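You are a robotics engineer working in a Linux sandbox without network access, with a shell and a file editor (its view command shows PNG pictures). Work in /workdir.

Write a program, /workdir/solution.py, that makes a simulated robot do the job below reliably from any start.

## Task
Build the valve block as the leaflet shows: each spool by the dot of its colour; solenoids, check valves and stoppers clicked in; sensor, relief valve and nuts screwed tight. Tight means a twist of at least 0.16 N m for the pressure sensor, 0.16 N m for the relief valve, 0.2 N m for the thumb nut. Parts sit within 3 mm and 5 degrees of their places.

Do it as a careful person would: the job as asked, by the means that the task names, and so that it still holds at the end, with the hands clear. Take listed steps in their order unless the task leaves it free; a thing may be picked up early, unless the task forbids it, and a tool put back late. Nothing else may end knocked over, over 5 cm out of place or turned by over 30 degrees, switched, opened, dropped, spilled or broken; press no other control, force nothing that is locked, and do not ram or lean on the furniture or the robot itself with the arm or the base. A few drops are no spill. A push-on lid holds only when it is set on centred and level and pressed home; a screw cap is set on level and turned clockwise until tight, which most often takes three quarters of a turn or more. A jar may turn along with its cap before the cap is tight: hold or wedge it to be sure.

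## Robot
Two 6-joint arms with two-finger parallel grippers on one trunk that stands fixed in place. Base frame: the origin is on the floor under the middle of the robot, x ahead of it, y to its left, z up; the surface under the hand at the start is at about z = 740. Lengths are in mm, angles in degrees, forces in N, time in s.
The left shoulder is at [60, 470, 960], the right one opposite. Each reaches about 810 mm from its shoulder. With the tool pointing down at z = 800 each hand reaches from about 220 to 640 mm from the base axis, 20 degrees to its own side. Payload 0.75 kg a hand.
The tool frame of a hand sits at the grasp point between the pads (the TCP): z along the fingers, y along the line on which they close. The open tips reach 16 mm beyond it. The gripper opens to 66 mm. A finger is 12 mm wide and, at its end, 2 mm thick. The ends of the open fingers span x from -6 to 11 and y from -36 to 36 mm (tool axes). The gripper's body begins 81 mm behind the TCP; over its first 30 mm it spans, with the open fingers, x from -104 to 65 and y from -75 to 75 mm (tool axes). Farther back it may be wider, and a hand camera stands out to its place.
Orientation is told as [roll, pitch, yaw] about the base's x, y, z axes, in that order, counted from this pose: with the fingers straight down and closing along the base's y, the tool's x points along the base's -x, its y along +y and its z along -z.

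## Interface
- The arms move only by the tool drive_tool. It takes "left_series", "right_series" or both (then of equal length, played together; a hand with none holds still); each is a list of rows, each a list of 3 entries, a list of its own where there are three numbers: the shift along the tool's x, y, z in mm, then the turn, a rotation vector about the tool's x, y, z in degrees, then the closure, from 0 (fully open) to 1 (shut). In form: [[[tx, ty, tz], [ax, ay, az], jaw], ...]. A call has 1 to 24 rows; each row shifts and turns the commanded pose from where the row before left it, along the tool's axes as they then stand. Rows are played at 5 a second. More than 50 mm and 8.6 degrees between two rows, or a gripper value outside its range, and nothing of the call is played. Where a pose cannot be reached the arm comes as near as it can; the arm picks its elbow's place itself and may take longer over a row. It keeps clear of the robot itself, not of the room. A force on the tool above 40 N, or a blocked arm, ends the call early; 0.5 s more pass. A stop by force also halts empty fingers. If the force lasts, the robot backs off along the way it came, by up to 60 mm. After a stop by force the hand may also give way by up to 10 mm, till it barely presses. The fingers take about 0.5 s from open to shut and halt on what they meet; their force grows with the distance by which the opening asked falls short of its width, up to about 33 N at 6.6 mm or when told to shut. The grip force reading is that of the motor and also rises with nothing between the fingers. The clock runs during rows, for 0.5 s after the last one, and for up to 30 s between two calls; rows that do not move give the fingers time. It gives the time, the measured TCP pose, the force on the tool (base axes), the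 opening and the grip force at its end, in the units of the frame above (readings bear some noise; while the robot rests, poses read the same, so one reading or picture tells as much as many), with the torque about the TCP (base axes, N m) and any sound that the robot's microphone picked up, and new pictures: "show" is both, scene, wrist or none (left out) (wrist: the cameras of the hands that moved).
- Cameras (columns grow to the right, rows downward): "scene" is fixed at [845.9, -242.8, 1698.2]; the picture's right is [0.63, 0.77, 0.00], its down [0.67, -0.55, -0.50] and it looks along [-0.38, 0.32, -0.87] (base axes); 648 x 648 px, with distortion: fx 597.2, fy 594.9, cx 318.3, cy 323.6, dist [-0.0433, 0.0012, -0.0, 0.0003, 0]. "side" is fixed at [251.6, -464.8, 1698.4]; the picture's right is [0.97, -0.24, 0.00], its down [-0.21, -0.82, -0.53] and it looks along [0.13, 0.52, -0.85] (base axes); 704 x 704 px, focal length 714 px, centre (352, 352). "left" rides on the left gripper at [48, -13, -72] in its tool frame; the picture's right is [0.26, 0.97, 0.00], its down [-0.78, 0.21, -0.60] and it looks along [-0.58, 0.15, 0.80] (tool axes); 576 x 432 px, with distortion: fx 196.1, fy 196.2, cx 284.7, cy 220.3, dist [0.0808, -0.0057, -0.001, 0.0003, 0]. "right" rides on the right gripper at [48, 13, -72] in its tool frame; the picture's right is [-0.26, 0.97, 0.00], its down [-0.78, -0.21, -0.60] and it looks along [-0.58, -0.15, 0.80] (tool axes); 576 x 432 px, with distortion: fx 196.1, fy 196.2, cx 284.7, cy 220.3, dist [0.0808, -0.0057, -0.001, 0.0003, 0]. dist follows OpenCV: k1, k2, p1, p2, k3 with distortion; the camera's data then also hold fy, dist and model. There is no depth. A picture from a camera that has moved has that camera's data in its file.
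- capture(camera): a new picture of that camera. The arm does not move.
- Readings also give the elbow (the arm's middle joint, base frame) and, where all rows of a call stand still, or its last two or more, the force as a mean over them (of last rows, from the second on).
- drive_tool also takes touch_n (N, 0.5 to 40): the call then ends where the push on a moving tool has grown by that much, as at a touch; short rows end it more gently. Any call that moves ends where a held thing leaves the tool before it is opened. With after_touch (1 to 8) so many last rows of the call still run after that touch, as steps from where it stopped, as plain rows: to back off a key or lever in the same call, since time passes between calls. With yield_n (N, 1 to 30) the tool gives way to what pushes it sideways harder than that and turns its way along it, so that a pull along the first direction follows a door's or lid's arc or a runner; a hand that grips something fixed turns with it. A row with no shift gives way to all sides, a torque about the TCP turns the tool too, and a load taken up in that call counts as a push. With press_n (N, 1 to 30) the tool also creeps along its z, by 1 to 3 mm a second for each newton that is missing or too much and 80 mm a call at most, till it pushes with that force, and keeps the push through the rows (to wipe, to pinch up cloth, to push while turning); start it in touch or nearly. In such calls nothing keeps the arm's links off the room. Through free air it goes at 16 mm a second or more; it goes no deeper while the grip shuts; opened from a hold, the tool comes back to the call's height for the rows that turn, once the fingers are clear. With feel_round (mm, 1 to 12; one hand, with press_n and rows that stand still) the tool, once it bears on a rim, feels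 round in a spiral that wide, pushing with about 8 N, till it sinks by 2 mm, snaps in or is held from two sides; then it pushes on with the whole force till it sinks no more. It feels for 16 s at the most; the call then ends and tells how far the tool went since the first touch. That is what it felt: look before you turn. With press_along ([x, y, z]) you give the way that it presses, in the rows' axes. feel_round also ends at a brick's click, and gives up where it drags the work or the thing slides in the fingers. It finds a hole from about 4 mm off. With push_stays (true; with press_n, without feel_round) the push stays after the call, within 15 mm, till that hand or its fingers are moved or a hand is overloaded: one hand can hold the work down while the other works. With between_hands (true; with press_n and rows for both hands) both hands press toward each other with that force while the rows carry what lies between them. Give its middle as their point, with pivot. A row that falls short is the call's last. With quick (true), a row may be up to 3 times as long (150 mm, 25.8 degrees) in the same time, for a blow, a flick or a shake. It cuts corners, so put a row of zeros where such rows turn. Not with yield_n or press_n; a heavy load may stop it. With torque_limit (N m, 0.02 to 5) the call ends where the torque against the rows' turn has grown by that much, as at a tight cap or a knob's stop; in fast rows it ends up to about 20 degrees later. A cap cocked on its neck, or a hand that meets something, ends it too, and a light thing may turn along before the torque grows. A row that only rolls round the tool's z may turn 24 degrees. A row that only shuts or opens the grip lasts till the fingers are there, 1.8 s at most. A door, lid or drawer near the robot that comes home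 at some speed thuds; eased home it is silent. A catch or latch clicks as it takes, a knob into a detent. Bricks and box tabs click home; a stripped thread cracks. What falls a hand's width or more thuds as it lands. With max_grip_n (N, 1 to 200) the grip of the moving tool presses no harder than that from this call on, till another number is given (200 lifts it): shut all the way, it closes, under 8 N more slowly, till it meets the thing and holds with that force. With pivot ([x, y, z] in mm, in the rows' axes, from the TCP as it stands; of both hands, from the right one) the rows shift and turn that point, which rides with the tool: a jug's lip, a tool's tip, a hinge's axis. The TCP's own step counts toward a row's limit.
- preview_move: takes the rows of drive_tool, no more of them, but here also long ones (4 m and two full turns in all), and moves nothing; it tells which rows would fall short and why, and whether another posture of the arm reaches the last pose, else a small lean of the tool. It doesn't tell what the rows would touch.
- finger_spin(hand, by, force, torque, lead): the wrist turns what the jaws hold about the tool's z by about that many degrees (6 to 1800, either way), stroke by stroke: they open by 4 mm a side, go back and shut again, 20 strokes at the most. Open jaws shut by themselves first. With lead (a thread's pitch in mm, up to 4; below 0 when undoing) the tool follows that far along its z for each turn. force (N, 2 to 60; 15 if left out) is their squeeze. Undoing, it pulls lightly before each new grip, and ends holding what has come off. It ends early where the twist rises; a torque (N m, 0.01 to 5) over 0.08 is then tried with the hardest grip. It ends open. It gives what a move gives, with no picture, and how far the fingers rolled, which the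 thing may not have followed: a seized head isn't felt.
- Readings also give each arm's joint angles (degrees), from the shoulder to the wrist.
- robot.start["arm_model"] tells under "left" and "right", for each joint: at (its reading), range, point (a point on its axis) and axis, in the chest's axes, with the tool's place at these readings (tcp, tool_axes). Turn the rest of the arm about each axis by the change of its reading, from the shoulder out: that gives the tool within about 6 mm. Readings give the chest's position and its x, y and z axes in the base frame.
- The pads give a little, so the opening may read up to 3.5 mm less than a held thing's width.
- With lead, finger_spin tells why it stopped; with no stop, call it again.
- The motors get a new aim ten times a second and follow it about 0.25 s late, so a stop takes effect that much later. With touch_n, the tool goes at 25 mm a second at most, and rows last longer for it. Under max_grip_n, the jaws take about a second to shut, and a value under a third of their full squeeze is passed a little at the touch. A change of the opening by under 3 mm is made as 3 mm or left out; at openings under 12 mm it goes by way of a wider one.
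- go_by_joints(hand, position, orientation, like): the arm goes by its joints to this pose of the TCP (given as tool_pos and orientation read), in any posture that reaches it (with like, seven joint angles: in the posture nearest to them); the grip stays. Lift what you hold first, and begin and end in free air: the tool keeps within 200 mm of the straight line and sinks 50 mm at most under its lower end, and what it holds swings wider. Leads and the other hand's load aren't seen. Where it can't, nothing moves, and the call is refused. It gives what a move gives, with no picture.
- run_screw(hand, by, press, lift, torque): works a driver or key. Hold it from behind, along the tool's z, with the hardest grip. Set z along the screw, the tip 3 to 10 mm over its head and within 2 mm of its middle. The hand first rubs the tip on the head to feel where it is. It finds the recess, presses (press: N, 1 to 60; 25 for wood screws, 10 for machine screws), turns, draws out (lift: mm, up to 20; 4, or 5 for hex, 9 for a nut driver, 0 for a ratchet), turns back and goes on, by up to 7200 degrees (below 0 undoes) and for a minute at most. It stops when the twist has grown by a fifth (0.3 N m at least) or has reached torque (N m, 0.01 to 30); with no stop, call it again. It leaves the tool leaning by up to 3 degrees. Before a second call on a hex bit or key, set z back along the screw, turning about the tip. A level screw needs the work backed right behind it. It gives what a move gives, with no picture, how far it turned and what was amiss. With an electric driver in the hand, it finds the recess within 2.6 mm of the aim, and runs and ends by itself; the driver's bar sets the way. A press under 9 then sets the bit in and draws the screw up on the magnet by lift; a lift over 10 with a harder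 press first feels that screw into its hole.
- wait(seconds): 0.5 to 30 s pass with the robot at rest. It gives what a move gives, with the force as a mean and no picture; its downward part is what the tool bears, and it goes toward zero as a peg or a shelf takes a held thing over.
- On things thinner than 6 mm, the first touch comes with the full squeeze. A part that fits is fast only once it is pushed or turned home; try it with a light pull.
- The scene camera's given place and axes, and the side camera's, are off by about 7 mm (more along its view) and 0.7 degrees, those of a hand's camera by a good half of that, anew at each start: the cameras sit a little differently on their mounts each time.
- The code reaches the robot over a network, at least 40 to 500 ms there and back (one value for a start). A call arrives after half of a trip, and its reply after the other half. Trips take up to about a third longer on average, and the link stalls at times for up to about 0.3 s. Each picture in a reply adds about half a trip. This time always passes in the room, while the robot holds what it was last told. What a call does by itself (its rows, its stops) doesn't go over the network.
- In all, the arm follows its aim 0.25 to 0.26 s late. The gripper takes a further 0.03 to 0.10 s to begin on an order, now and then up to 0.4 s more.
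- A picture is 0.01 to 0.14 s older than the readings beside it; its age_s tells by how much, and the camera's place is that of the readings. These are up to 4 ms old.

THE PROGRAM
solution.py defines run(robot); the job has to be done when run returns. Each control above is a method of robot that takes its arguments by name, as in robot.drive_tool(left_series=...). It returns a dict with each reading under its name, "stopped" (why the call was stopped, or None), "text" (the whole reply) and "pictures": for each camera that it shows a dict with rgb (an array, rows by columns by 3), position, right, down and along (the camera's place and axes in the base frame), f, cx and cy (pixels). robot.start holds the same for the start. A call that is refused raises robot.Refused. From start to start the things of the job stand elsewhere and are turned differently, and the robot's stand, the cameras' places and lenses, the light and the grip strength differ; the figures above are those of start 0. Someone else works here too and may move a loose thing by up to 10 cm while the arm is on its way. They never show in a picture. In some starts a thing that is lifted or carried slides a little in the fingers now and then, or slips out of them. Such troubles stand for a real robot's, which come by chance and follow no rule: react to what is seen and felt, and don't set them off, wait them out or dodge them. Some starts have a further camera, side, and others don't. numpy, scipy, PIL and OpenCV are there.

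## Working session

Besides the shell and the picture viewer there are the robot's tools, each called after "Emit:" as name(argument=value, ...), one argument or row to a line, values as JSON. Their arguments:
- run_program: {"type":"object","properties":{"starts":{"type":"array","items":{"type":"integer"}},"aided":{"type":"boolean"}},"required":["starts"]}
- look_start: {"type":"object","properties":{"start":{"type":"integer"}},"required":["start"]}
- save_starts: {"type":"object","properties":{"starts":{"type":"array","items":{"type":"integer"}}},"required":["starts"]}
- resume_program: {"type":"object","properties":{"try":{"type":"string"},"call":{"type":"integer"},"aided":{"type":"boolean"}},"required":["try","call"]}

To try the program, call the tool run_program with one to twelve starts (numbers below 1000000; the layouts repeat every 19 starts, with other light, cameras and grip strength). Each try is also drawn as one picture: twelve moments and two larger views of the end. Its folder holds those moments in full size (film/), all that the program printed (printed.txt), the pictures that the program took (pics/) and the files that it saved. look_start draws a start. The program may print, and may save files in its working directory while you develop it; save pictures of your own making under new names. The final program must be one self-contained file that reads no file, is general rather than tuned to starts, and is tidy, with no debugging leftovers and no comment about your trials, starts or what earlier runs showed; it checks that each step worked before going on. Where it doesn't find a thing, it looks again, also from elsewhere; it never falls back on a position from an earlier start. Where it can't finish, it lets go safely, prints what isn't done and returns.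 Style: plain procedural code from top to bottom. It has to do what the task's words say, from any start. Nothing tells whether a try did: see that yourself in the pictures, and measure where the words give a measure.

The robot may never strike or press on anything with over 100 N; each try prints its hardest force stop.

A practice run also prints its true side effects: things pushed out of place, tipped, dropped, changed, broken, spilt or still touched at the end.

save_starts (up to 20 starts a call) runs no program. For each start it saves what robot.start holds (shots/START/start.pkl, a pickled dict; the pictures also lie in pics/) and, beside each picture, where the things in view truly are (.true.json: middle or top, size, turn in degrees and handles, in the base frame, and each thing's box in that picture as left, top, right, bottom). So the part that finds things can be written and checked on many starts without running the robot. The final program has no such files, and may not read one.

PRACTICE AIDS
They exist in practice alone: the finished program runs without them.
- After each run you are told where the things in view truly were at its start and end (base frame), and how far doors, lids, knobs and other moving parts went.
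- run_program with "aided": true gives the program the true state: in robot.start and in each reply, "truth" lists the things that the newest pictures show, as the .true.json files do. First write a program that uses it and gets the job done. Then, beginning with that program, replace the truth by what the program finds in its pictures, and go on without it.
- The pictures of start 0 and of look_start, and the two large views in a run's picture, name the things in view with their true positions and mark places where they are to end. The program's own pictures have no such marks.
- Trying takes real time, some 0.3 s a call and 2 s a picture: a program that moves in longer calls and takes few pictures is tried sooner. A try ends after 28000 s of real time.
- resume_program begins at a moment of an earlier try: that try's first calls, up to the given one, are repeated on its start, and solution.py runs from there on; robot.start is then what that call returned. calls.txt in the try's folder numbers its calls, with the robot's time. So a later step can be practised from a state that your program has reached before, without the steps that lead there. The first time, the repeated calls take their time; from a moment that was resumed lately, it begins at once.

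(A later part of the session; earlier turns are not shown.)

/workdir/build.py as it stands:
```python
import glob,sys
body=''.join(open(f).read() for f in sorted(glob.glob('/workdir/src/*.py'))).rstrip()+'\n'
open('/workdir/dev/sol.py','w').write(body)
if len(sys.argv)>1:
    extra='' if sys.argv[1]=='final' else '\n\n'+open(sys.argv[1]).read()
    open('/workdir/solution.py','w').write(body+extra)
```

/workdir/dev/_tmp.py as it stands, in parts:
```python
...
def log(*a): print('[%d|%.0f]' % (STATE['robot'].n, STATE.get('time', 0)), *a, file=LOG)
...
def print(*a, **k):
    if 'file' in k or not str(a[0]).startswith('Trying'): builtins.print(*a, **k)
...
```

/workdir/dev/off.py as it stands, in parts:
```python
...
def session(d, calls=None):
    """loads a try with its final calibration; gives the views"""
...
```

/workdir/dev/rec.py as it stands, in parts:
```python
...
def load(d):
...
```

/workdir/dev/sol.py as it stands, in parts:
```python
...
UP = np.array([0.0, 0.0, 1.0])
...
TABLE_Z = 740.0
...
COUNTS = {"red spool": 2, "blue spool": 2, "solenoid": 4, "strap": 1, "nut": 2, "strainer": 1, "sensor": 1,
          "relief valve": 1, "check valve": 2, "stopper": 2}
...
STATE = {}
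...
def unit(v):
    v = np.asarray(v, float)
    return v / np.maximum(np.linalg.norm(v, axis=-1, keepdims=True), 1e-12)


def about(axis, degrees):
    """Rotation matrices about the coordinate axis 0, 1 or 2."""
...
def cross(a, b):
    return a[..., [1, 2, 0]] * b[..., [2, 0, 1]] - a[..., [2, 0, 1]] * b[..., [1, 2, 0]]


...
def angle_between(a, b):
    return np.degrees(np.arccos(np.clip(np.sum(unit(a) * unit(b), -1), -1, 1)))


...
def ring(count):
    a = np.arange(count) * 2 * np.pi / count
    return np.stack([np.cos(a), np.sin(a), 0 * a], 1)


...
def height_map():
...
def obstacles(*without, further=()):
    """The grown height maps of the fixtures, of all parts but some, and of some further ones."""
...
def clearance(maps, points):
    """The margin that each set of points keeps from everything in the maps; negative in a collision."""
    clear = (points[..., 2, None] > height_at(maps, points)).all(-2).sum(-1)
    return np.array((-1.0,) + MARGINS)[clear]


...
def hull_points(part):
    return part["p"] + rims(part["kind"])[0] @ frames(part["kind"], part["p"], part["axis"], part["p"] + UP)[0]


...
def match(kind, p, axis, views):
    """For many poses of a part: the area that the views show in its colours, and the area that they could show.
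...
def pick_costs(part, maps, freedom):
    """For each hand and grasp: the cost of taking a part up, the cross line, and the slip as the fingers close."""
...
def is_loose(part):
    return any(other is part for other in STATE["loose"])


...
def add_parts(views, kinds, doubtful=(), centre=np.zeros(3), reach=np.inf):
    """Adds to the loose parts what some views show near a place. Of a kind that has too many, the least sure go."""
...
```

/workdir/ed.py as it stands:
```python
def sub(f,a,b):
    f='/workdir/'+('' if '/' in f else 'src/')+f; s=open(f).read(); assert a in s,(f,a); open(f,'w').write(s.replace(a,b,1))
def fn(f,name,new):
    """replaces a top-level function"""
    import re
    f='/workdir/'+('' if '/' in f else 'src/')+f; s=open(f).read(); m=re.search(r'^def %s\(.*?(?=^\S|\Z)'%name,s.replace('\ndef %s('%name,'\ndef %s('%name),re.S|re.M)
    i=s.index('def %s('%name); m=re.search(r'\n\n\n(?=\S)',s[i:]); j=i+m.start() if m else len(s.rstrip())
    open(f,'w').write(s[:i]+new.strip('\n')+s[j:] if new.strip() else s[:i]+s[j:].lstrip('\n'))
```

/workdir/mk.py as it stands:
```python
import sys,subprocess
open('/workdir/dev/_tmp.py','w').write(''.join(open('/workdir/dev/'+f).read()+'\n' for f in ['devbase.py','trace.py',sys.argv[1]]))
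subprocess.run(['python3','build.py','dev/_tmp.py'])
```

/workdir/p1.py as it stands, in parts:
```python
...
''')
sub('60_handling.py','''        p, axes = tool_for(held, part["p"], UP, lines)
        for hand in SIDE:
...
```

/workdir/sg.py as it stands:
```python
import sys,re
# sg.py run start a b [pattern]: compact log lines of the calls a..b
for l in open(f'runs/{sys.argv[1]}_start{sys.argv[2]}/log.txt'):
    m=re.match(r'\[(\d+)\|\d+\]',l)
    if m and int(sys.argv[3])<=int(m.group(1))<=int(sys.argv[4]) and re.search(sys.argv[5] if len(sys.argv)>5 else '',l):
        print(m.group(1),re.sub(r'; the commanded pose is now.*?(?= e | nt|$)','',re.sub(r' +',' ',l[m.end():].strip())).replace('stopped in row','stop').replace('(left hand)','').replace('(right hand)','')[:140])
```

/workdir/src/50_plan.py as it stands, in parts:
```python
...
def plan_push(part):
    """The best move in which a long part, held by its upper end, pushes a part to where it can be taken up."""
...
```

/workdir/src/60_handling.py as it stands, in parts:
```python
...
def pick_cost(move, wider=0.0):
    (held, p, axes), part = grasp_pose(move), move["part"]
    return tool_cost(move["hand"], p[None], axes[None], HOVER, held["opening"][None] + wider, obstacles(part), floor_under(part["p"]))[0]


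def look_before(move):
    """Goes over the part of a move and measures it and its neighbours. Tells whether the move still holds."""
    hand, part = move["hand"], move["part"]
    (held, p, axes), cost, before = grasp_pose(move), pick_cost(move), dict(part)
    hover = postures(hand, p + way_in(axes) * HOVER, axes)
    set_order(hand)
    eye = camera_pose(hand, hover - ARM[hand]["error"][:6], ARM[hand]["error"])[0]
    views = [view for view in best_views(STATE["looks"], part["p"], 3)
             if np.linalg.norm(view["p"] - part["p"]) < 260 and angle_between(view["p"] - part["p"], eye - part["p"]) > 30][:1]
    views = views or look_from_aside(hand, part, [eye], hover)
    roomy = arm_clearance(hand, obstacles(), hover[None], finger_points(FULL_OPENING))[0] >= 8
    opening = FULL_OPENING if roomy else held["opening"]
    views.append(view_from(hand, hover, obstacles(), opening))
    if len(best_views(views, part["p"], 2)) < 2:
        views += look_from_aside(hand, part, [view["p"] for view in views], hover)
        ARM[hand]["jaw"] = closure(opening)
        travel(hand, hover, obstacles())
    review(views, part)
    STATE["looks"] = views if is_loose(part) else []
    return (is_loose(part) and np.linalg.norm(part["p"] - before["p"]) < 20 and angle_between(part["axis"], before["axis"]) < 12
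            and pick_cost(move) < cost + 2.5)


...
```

```bash
cd /workdir && cat t59.py | head -70; ls runs | grep -E "_start(7|26)$"
```

```text
import sys,re; sys.path.insert(0,'dev')
from off import *
import sol
def show(m):
    g=grasp(m['part']['kind'],m['grasp']); beta=np.degrees(np.arctan2(g['axis'][0],-g['axis'][2]))
    return '%s@%s %s%s%s%s %.0f/%.0f%s'%(g['kind'][:4],m['part']['p'][:2].round().astype(int).tolist(),m['hand'][0],'E' if g['axis'][1] else '%.0f'%beta,'' if g['usual'] else '*',str(m['slip']) if m['slip'].any() else '',pick_cost(m),m['cost'],'' if m['to seat'] else '>')
out=[]
def carry(m):
    if m['cost']>16 and m['to seat'] or pick_cost(m)>7 or '//' not in out: out.append(show(m))
    STATE['loose']=but(STATE['loose'],m['part'])
    if m['to seat']: STATE['fitted'].append(dict(m['end'],seat=m['end'],done=True))
    else: STATE['loose'].append(dict(m['end'],sure=True,share=.6))
def push(m):
    part=m['pushed']; out.append('PUSH %s %s by %s with %s %s cost %.1f'%(part['kind'],part['p'].round(),m['shift'].round(),m['hand'],m['part']['kind'],m['cost'])); part['p']=part['p']+m['shift']
sol.look_before=lambda m: True
def insp(p): p['sure']=True; out.append('insp')
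sol.inspect=insp
sol.carry_out=carry; sol.push_aside=push; sol.search=lambda k: None; sol.print=lambda *a: None
def one(d):
    s=int(d.split('start')[1]); n=max(int(re.match(r'\[(\d+)',l).group(1)) for l in open(d+'/log.txt') if ' rss ' in l and 'END' not in l)
    f=d+'/found.pkl'; V,L=session(d,[] if os.path.exists(f) else range(1,n+1)); STATE['loose']=[]; STATE['fitted']=[]; STATE['heights']=height_map()
    if not os.path.exists(f):
        V=[v for v in V if any(x["camera"]==v["camera"] for x in STATE["sightings"])]
        add_parts(V,['strap'])
        for v in V: v.pop('evidence',None)
        add_parts(V,COUNTS); pickle.dump(STATE['loose'],open(f,'wb'))
    STATE['loose']=[dict(q,sure=True) for q in pickle.load(open(f,'rb'))]; n=len(STATE['loose']); out.clear(); t0=time.time()
    for a in ARM.values(): a['held']=None
    steps=leaflet_steps(); STATE['seats']=sum(steps,[]); fetch_early(steps); out.append('//')
    for seats in steps: do_step(seats)
    print(s,'%.0fs'%(time.time()-t0),len(STATE['fitted']),n,' | '.join(out),flush=True)
if __name__=='__main__':
    from multiprocessing import Pool
    D=[d for a in sys.argv[1:] for d in sorted(glob.glob('runs/'+a))]
    with Pool(2) as P: P.map(one,D,1)
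006_start7
022_start7
023_start7
025_start26
```

```bash
cd /workdir && python3 sg.py 025 26 37 57 | cut -c1-125 | head -32; ls runs/025_start26/my | head -70 | tr '\n' ' '
```

```text
37 . r 18 79.9,-248.7,52.1 m 0.7,0.3,0.5 F 5,2,-1 T-0.06 w65.9 PIC
37 review [2] <relief valve 577,-297,773 t0 y0 sh0.63>
37 measure <relief valve 577,-298,770 t0 y0 sh0.66 sn1.00> 2 e -0.8,0.3,2.6 t0 y-90
37 = look_before True
37 push_aside <right relief valve 577,-298,770 b-7 cost 0/18 -> push 0,65,0>
37 take_up <right relief valve 577,-298,770 b-7 cost 0/18 -> push 0,65,0>
38 . r 6 79.8,-249.1,21.1 m 0.4,0.2,0.3 F 1,1,1 T0.07 w43.0
39 . r 5 79.8,-249.1,3.3 m 0.3,0.1,-0.5 F -0,0,1 T0.04 w43.0
40 . r 3 80.2,-249.0,2.9 m 0.7,0.2,-0.9 F 1,0,6 T-0.04 w25.4
41 . r 6 79.5,-250.1,45.6 m -0.8,-0.6,-2.2 F 0,1,-2 T0.03 w25.4 e -1.5,0.3,3.2 t0 y-90
42 . r 9 93.5,-20.3,45.9 m -1.8,1.9,-1.1 F -2,-2,-0 T-0.03 w25.4 e -2.2,-0.8,2.1 t31 y-69
43 . r 6 94.8,-21.8,13.0 m -0.5,0.4,-1.0 F 0,-0,-0 T-0.02 w25.4 e -1.6,-0.3,2.0 t31 y-70
44 . r 5 93.5,-22.2,-1.2 m -1.9,-0.0,-3.3 F -2,-1,1 T-0.04 w25.4 e -1.0,-0.7,2.3 t30 y-70
45 . r 20 95.0,48.7,-0.0 m -0.4,-1.0,-2.0 F -5,-4,-0 T0.04 w25.4 e -2.0,-0.6,2.1 t30 y-70
46 . r 6 95.8,46.8,43.6 m -0.7,0.4,-1.3 F 1,1,-3 T-0.03 w25.4 e -1.8,-0.7,1.5 t30 y-70
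46 put_down right <relief valve 415,-601,769 t0 y0> 0.4,0.9,0.0
47 . r 18 -82.9,-554.3,46.6 m -0.3,-0.3,-0.3 F 3,-2,-2 T-0.06 w25.4 PIC e -1.5,1.8,2.2 t1 y-126
48 . r 4 -83.4,-554.1,9.4 m -0.9,-0.1,0.5 F -0,-1,0 T-0.02 w25.4 e -1.8,1.5,1.5 t2 y-126
49 . r 4 -82.5,-554.4,0.7 m 0.0,-0.4,1.7 F -2,1,5 T-0.01 w25.4 e -1.8,1.8,1.2 t2 y-126
50 . r 1 -82.5,-554.4,0.6 m -0.0,0.0,-0.1 F 1,0,2 T0.04 w25.4 e -1.8,1.8,1.3 t2 y-126
51 . r 2 -82.6,-554.8,0.6 m -0.1,-0.4,-0.0 F 1,-1,-1 T0.01 w34.6 e -2.6,2.3,1.3 t0 y-126
52 . r 6 -82.2,-554.4,45.5 m 0.5,0.6,-0.1 F -0,0,-2 T-0.04 w34.6
52 inspect <solenoid 617,56,754 t90 y-48 sh0.60>
53 . r 5 -198.6,-510.9,223.1 m 1.2,1.3,0.0 F -0,1,-2 T-0.03 w34.6
54 . l 17 108.5,140.7,24.7 m -4.4,-4.5,-0.3 F -4,3,1 T-0.02 w65.9 PIC
55 . l 12 112.5,205.4,16.6 m 0.1,2.6,-2.0 F 0,-1,0 T-0.04 w65.9 PIC
55 review [2] <solenoid 617,56,754 t90 y-48 sh0.60>
55 measure <solenoid 623,43,757 t109 y-45 sh-0.90 sn0.98> 2 e 19.9,-27.6,-3.0 t91 y43
55 measure <solenoid 643,14,754 t91 y-47 sh0.49 sn1.11> 2 e -1.0,1.0,-0.4 t91 y43
55 set_aside <solenoid 643,14,754 t91 y-47 sh0.49>
55 make_room <solenoid 643,14,754 t91 y-47 sh0.49>
55 inspect <solenoid 643,14,754 t91 y-47 sh0.49>
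0000_left.png 0000_right.png 0000_scene.png 0000_side.png 0005_scene.png 0006_side.png 0007_left.png 0008_left.png 0009_left.png 0011_left.png 0012_left.png 0013_left.png 0014_left.png 0016_right.png 0017_right.png 0018_right.png 0019_right.png 0020_right.png 0021_right.png 0022_right.png 0023_right.png 0024_right.png 0025_right.png 0026_right.png 0028_left.png 0029_left.png 0030_left.png 0031_left.png 0033_right.png 0034_right.png 0036_right.png 0037_right.png 0047_right.png 0054_left.png 0055_left.png 0056_left.png 0057_left.png 0060_right.png 0061_right.png 0071_right.png 0078_left.png 0079_left.png 0082_right.png 0083_right.png 0088_right.png 0098_right.png 0100_right.png 0101_right.png 0107_right.png 0113_right.png 0116_left.png 0117_left.png 0123_left.png 0131_left.png 0135_right.png 0136_right.png 0141_right.png 0149_right.png 0151_right.png 0152_right.png 0155_right.png 0161_right.png 0171_right.png 0174_left.png 0175_left.png 0183_left.png 0193_left.png 0195_left.png 0196_left.png 0204_left.png 
```

View /workdir/runs/025_start26/my/0000_scene.png

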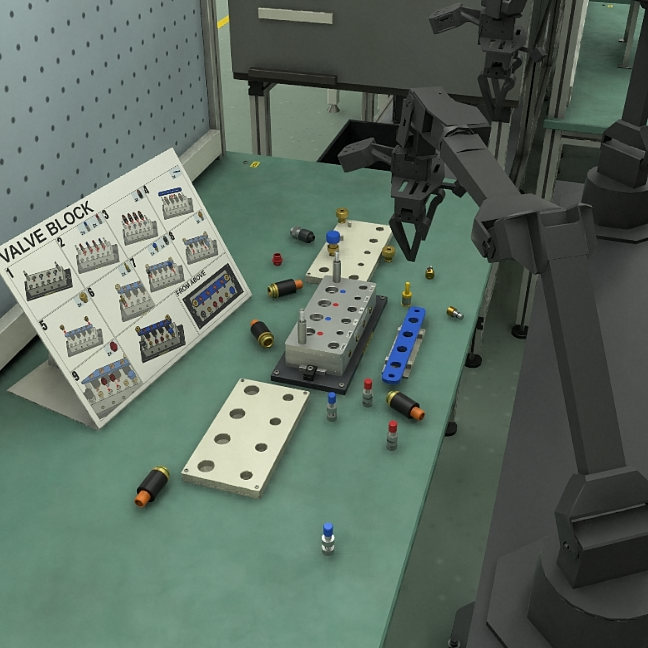

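```bash
cd /workdir && cat > t70.py <<'E'
import sys,re; sys.path.insert(0,'dev')
from off import *
import sol
d=sys.argv[1]; n=max(int(re.match(r'\[(\d+)',l).group(1)) for l in open(d+'/log.txt') if ' rss ' in l and 'END' not in l)
f=d+'/found.pkl'; V,L=session(d,[] if os.path.exists(f) else range(1,n+1)); STATE['loose']=[]; STATE['fitted']=[]; STATE['heights']=height_map()
if not os.path.exists(f):
    V=[v for v in V if any(x["camera"]==v["camera"] for x in STATE["sightings"])]
    add_parts(V,['strap'])
    for v in V: v.pop('evidence',None)
    add_parts(V,COUNTS); pickle.dump(STATE['loose'],open(f,'wb'))
STATE['loose']=[dict(q,sure=True) for q in pickle.load(open(f,'rb'))]
part=min(STATE['loose'],key=lambda p:np.linalg.norm(p['p'][:2]-[617,-9])); print(part['kind'],part['p'],part['axis'])
ax=unit(part['axis']*[1,1,0]); pe=cross(UP,ax); maps=obstacles(part)
hull = np.maximum(hull_points(part)[::3], [0, -np.inf, TABLE_Z + 5])
for name,w in (('+ax',ax),('-ax',-ax),('+pe',pe),('-pe',-pe)):
    row=[]
    for l in range(10,130,12):
        q={**part,'p':part['p']+w*l}
        row.append('%d:%s%.0f/%.0f'%(l,'' if clearance(maps,hull+w*l)>=0 else 'X',pick_costs(q,maps,2)[0].min(),pick_costs(q,maps,3)[0].min()))
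    print(name,w.round(2),' '.join(row))
E
time python3 t70.py runs/025_start26; for r in 022_start7 023_start7; do grep -E "push_aside|measure <solenoid 6[0-9][0-9],-?[0-9]?[0-9],|take_up <[a-z]* solenoid 6" runs/$r/log.txt | sed -e 's/  */ /g' | cut -c1-130 | head -12; echo; done
```

```text
solenoid [616.39  -9.4  754.35] [ 0.69 -0.72 -0.01]
+ax [ 0.69 -0.72 -0.  ] 10:inf/inf 22:inf/inf 34:inf/inf 46:inf/inf 58:inf/inf 70:Xinf/inf 82:Xinf/inf 94:Xinf/inf 106:Xinf/inf 118:Xinf/inf
-ax [-0.69  0.72  0.  ] 10:inf/26 22:inf/inf 34:inf/inf 46:Xinf/inf 58:Xinf/inf 70:Xinf/inf 82:Xinf/inf 94:Xinf/inf 106:Xinf/24 118:Xinf/inf
+pe [ 0.72  0.69 -0.  ] 10:inf/inf 22:inf/23 34:17/17 46:19/17 58:11/11 70:inf/15 82:11/11 94:20/18 106:Xinf/27 118:Xinf/inf
-pe [-0.72 -0.69  0.  ] 10:inf/inf 22:inf/inf 34:inf/23 46:Xinf/inf 58:X20/20 70:Xinf/inf 82:Xinf/inf 94:Xinf/inf 106:Xinf/inf 118:Xinf/inf
[32|193] measure <solenoid 616,-9,754 t90 y-48 sh0.53 sn1.25> 2 e -0.6,-1.1,0.2 t90 y-48
[36|236] push_aside <right strainer 404,-189,763 b-7 cost 0/16 -> push 0,65,0>
[245|789] take_up <left solenoid 629,372,754 b-45 cost 0/7 -> seat 522,-70,820>
[272|855] take_up <right solenoid 624,-157,754 b53 cost 0/8 -> seat 522,-70,820>
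[290|898] take_up <left solenoid 628,372,755 b53 cost 0/12 -> seat 521,-26,820>
[318|968] measure <solenoid 623,49,760 t113 y-59 sh-0.82 sn0.87> 2 e 23.2,-30.0,-6.0 t90 y42
[318|968] measure <solenoid 647,16,755 t91 y-49 sh0.50 sn1.03> 2 e -0.7,2.1,-0.4 t90 y42
[321|980] measure <solenoid 647,16,754 t91 y-49 sh0.53 sn1.16> 2 e -1.2,2.1,-0.3 t90 y42
[323|1007] measure <solenoid 647,17,754 t90 y-48 sh0.52 sn1.24> 2 e -0.6,1.5,-0.1 t90 y42
[325|1035] measure <solenoid 647,17,754 t90 y-47 sh0.56 sn1.25> 2 e -0.6,1.1,0.2 t90 y42
[327|1066] measure <solenoid 646,17,754 t90 y-49 sh0.44 sn1.22> 2 e -0.4,1.6,-0.1 t90 y42
[327|1066] measure <solenoid 647,18,754 t90 y-45 sh0.51 sn1.25> 2 e -1.3,0.9,-0.2 t90 y42

[35|234] measure <solenoid 618,-8,754 t85 y-51 sh0.56 sn1.26> 2 e -2.3,-0.9,0.2 t90 y-48
[39|277] push_aside <right relief valve 577,-298,771 b-7 cost 0/18 -> push 0,65,0>
[58|325] measure <solenoid 623,61,754 t90 y-76 sh-0.97 sn1.22> 2 nt
[58|325] measure <solenoid 643,14,754 t91 y-47 sh0.46 sn1.17> 2 e -1.9,1.2,-0.3 t90 y42
[60|333] measure <solenoid 642,14,754 t90 y-48 sh0.55 sn1.25> 2 e -0.8,1.3,-0.2 t90 y42
[64|355] push_aside <right relief valve 429,-607,769 b-15 cost 0/13 -> push 10,23,0>
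[82|403] measure <solenoid 652,23,754 t90 y-49 sh0.45 sn1.20> 2 e 0.0,1.1,-0.1 t90 y-138
[85|413] measure <solenoid 653,23,755 t91 y-49 sh0.48 sn1.00> 2 e -0.5,1.7,-0.8 t90 y-138
[85|413] take_up <left solenoid 653,23,755 b-142*[15 0] cost 0/39 -> table 499,485,754>
[210|699] take_up <right solenoid 624,-157,755 b60 cost 0/7 -> seat 522,-114,820>
[252|795] take_up <left solenoid 629,373,754 b-45 cost 0/12 -> seat 522,-26,820>
[440|1291] END rss 287 {'survey': 42, 'review': 6, 'inspect': 3, 'make_room': 29, 'set_aside': 32, 'look_before': 14, 'take_up': 6

real	0m20.194s
user	0m18.602s
sys	0m0.398s
```

```bash
cd /workdir && python3 - <<'E'
from ed import *
fn('50_plan.py','push_goals','''
def push_goals(part):
    """Straight pushes after which a part could be taken up, as cost, direction and length, the best first.

    A lying part rolls square to its axis or slides along it.
    """
    maps, goals, lengths = obstacles(part), [], np.arange(22.0, 130, 12)
    hull = np.maximum(hull_points(part)[::3], [0, -np.inf, TABLE_Z + 5])
    ways = about(2, np.arange(0, 360, 90.0)) @ unit(part["axis"] * [1, 1, 0]) if abs(part["axis"][2]) < 0.7 else ring(12)
    for way in ways:
        costs = []
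        for length in lengths:
            if clearance(maps, hull + way * length) >= 0 and length == lengths[len(costs)]:
                costs.append(min(pick_costs({**part, "p": part["p"] + way * length, "failed": 0}, maps, 2)[0].min(), 30))
        goals += [(np.mean(costs[max(k - 1, 0):k + 2]) + lengths[k] / 30 + 4 * abs(way @ part["axis"]), way, lengths[k])
                  for k in range(len(costs)) if costs[k] < 30]
    return sorted(goals, key=lambda goal: goal[0])
''')
E
python3 build.py >/dev/null; cat >> t70.py <<'E'
for g in push_goals(part): print(round(g[0],1),g[1].round(2),g[2])
t=time.time(); m=plan_push(part); print(time.time()-t,{k:(v if k not in('part','pushed') else v['kind']) for k,v in m.items()})
E
sed -i 's/^for name,w in/for name,w in () and/' t70.py; python3 t70.py runs/025_start26
```

```text
solenoid [616.39  -9.4  754.35] [ 0.69 -0.72 -0.01]
17.3 [0.72 0.69 0.  ] 46.0
18.4 [0.72 0.69 0.  ] 94.0
22.2 [0.72 0.69 0.  ] 58.0
22.9 [0.72 0.69 0.  ] 82.0
23.1 [0.72 0.69 0.  ] 34.0
5.974653959274292 {'cost': np.float64(23.982137833038966), 'part': 'relief valve', 'hand': 'right', 'grasp': np.int64(71), 'slip': array([0, 0]), 'line': array([-0.26,  0.97,  0.  ]), 'pushed': 'solenoid', 'shift': array([33.09, 31.95,  0.  ]), 'path': array([[584.75, -38.36, 771.95],
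       [622.88,  -1.55, 771.95]]), 'end axis': array([-0.4 , -0.33,  0.86]), 'end line': array([-0.44,  0.89,  0.13])}
```

```bash
cd /workdir && python3 - <<'E'
from ed import *
sub('60_handling.py','''    return (is_loose(part) and np.linalg.norm(part["p"] - before["p"]) < 20 and angle_between(part["axis"], before["axis"]) < 12
            and pick_cost(move) < cost + 2.5)''','''    moved, swung = np.linalg.norm(part["p"] - before["p"]), angle_between(part["axis"], before["axis"])
    if moved < 2 and swung < 3 and pick_cost(move) >= cost + 2.5:
        part.update(p=before["p"], axis=before["axis"])
    return is_loose(part) and moved < 20 and swung < 12 and pick_cost(move) < cost + 2.5''')
E
python3 mk.py e0.py; cp -r src bak/src_c
```

```text
(no output)
```

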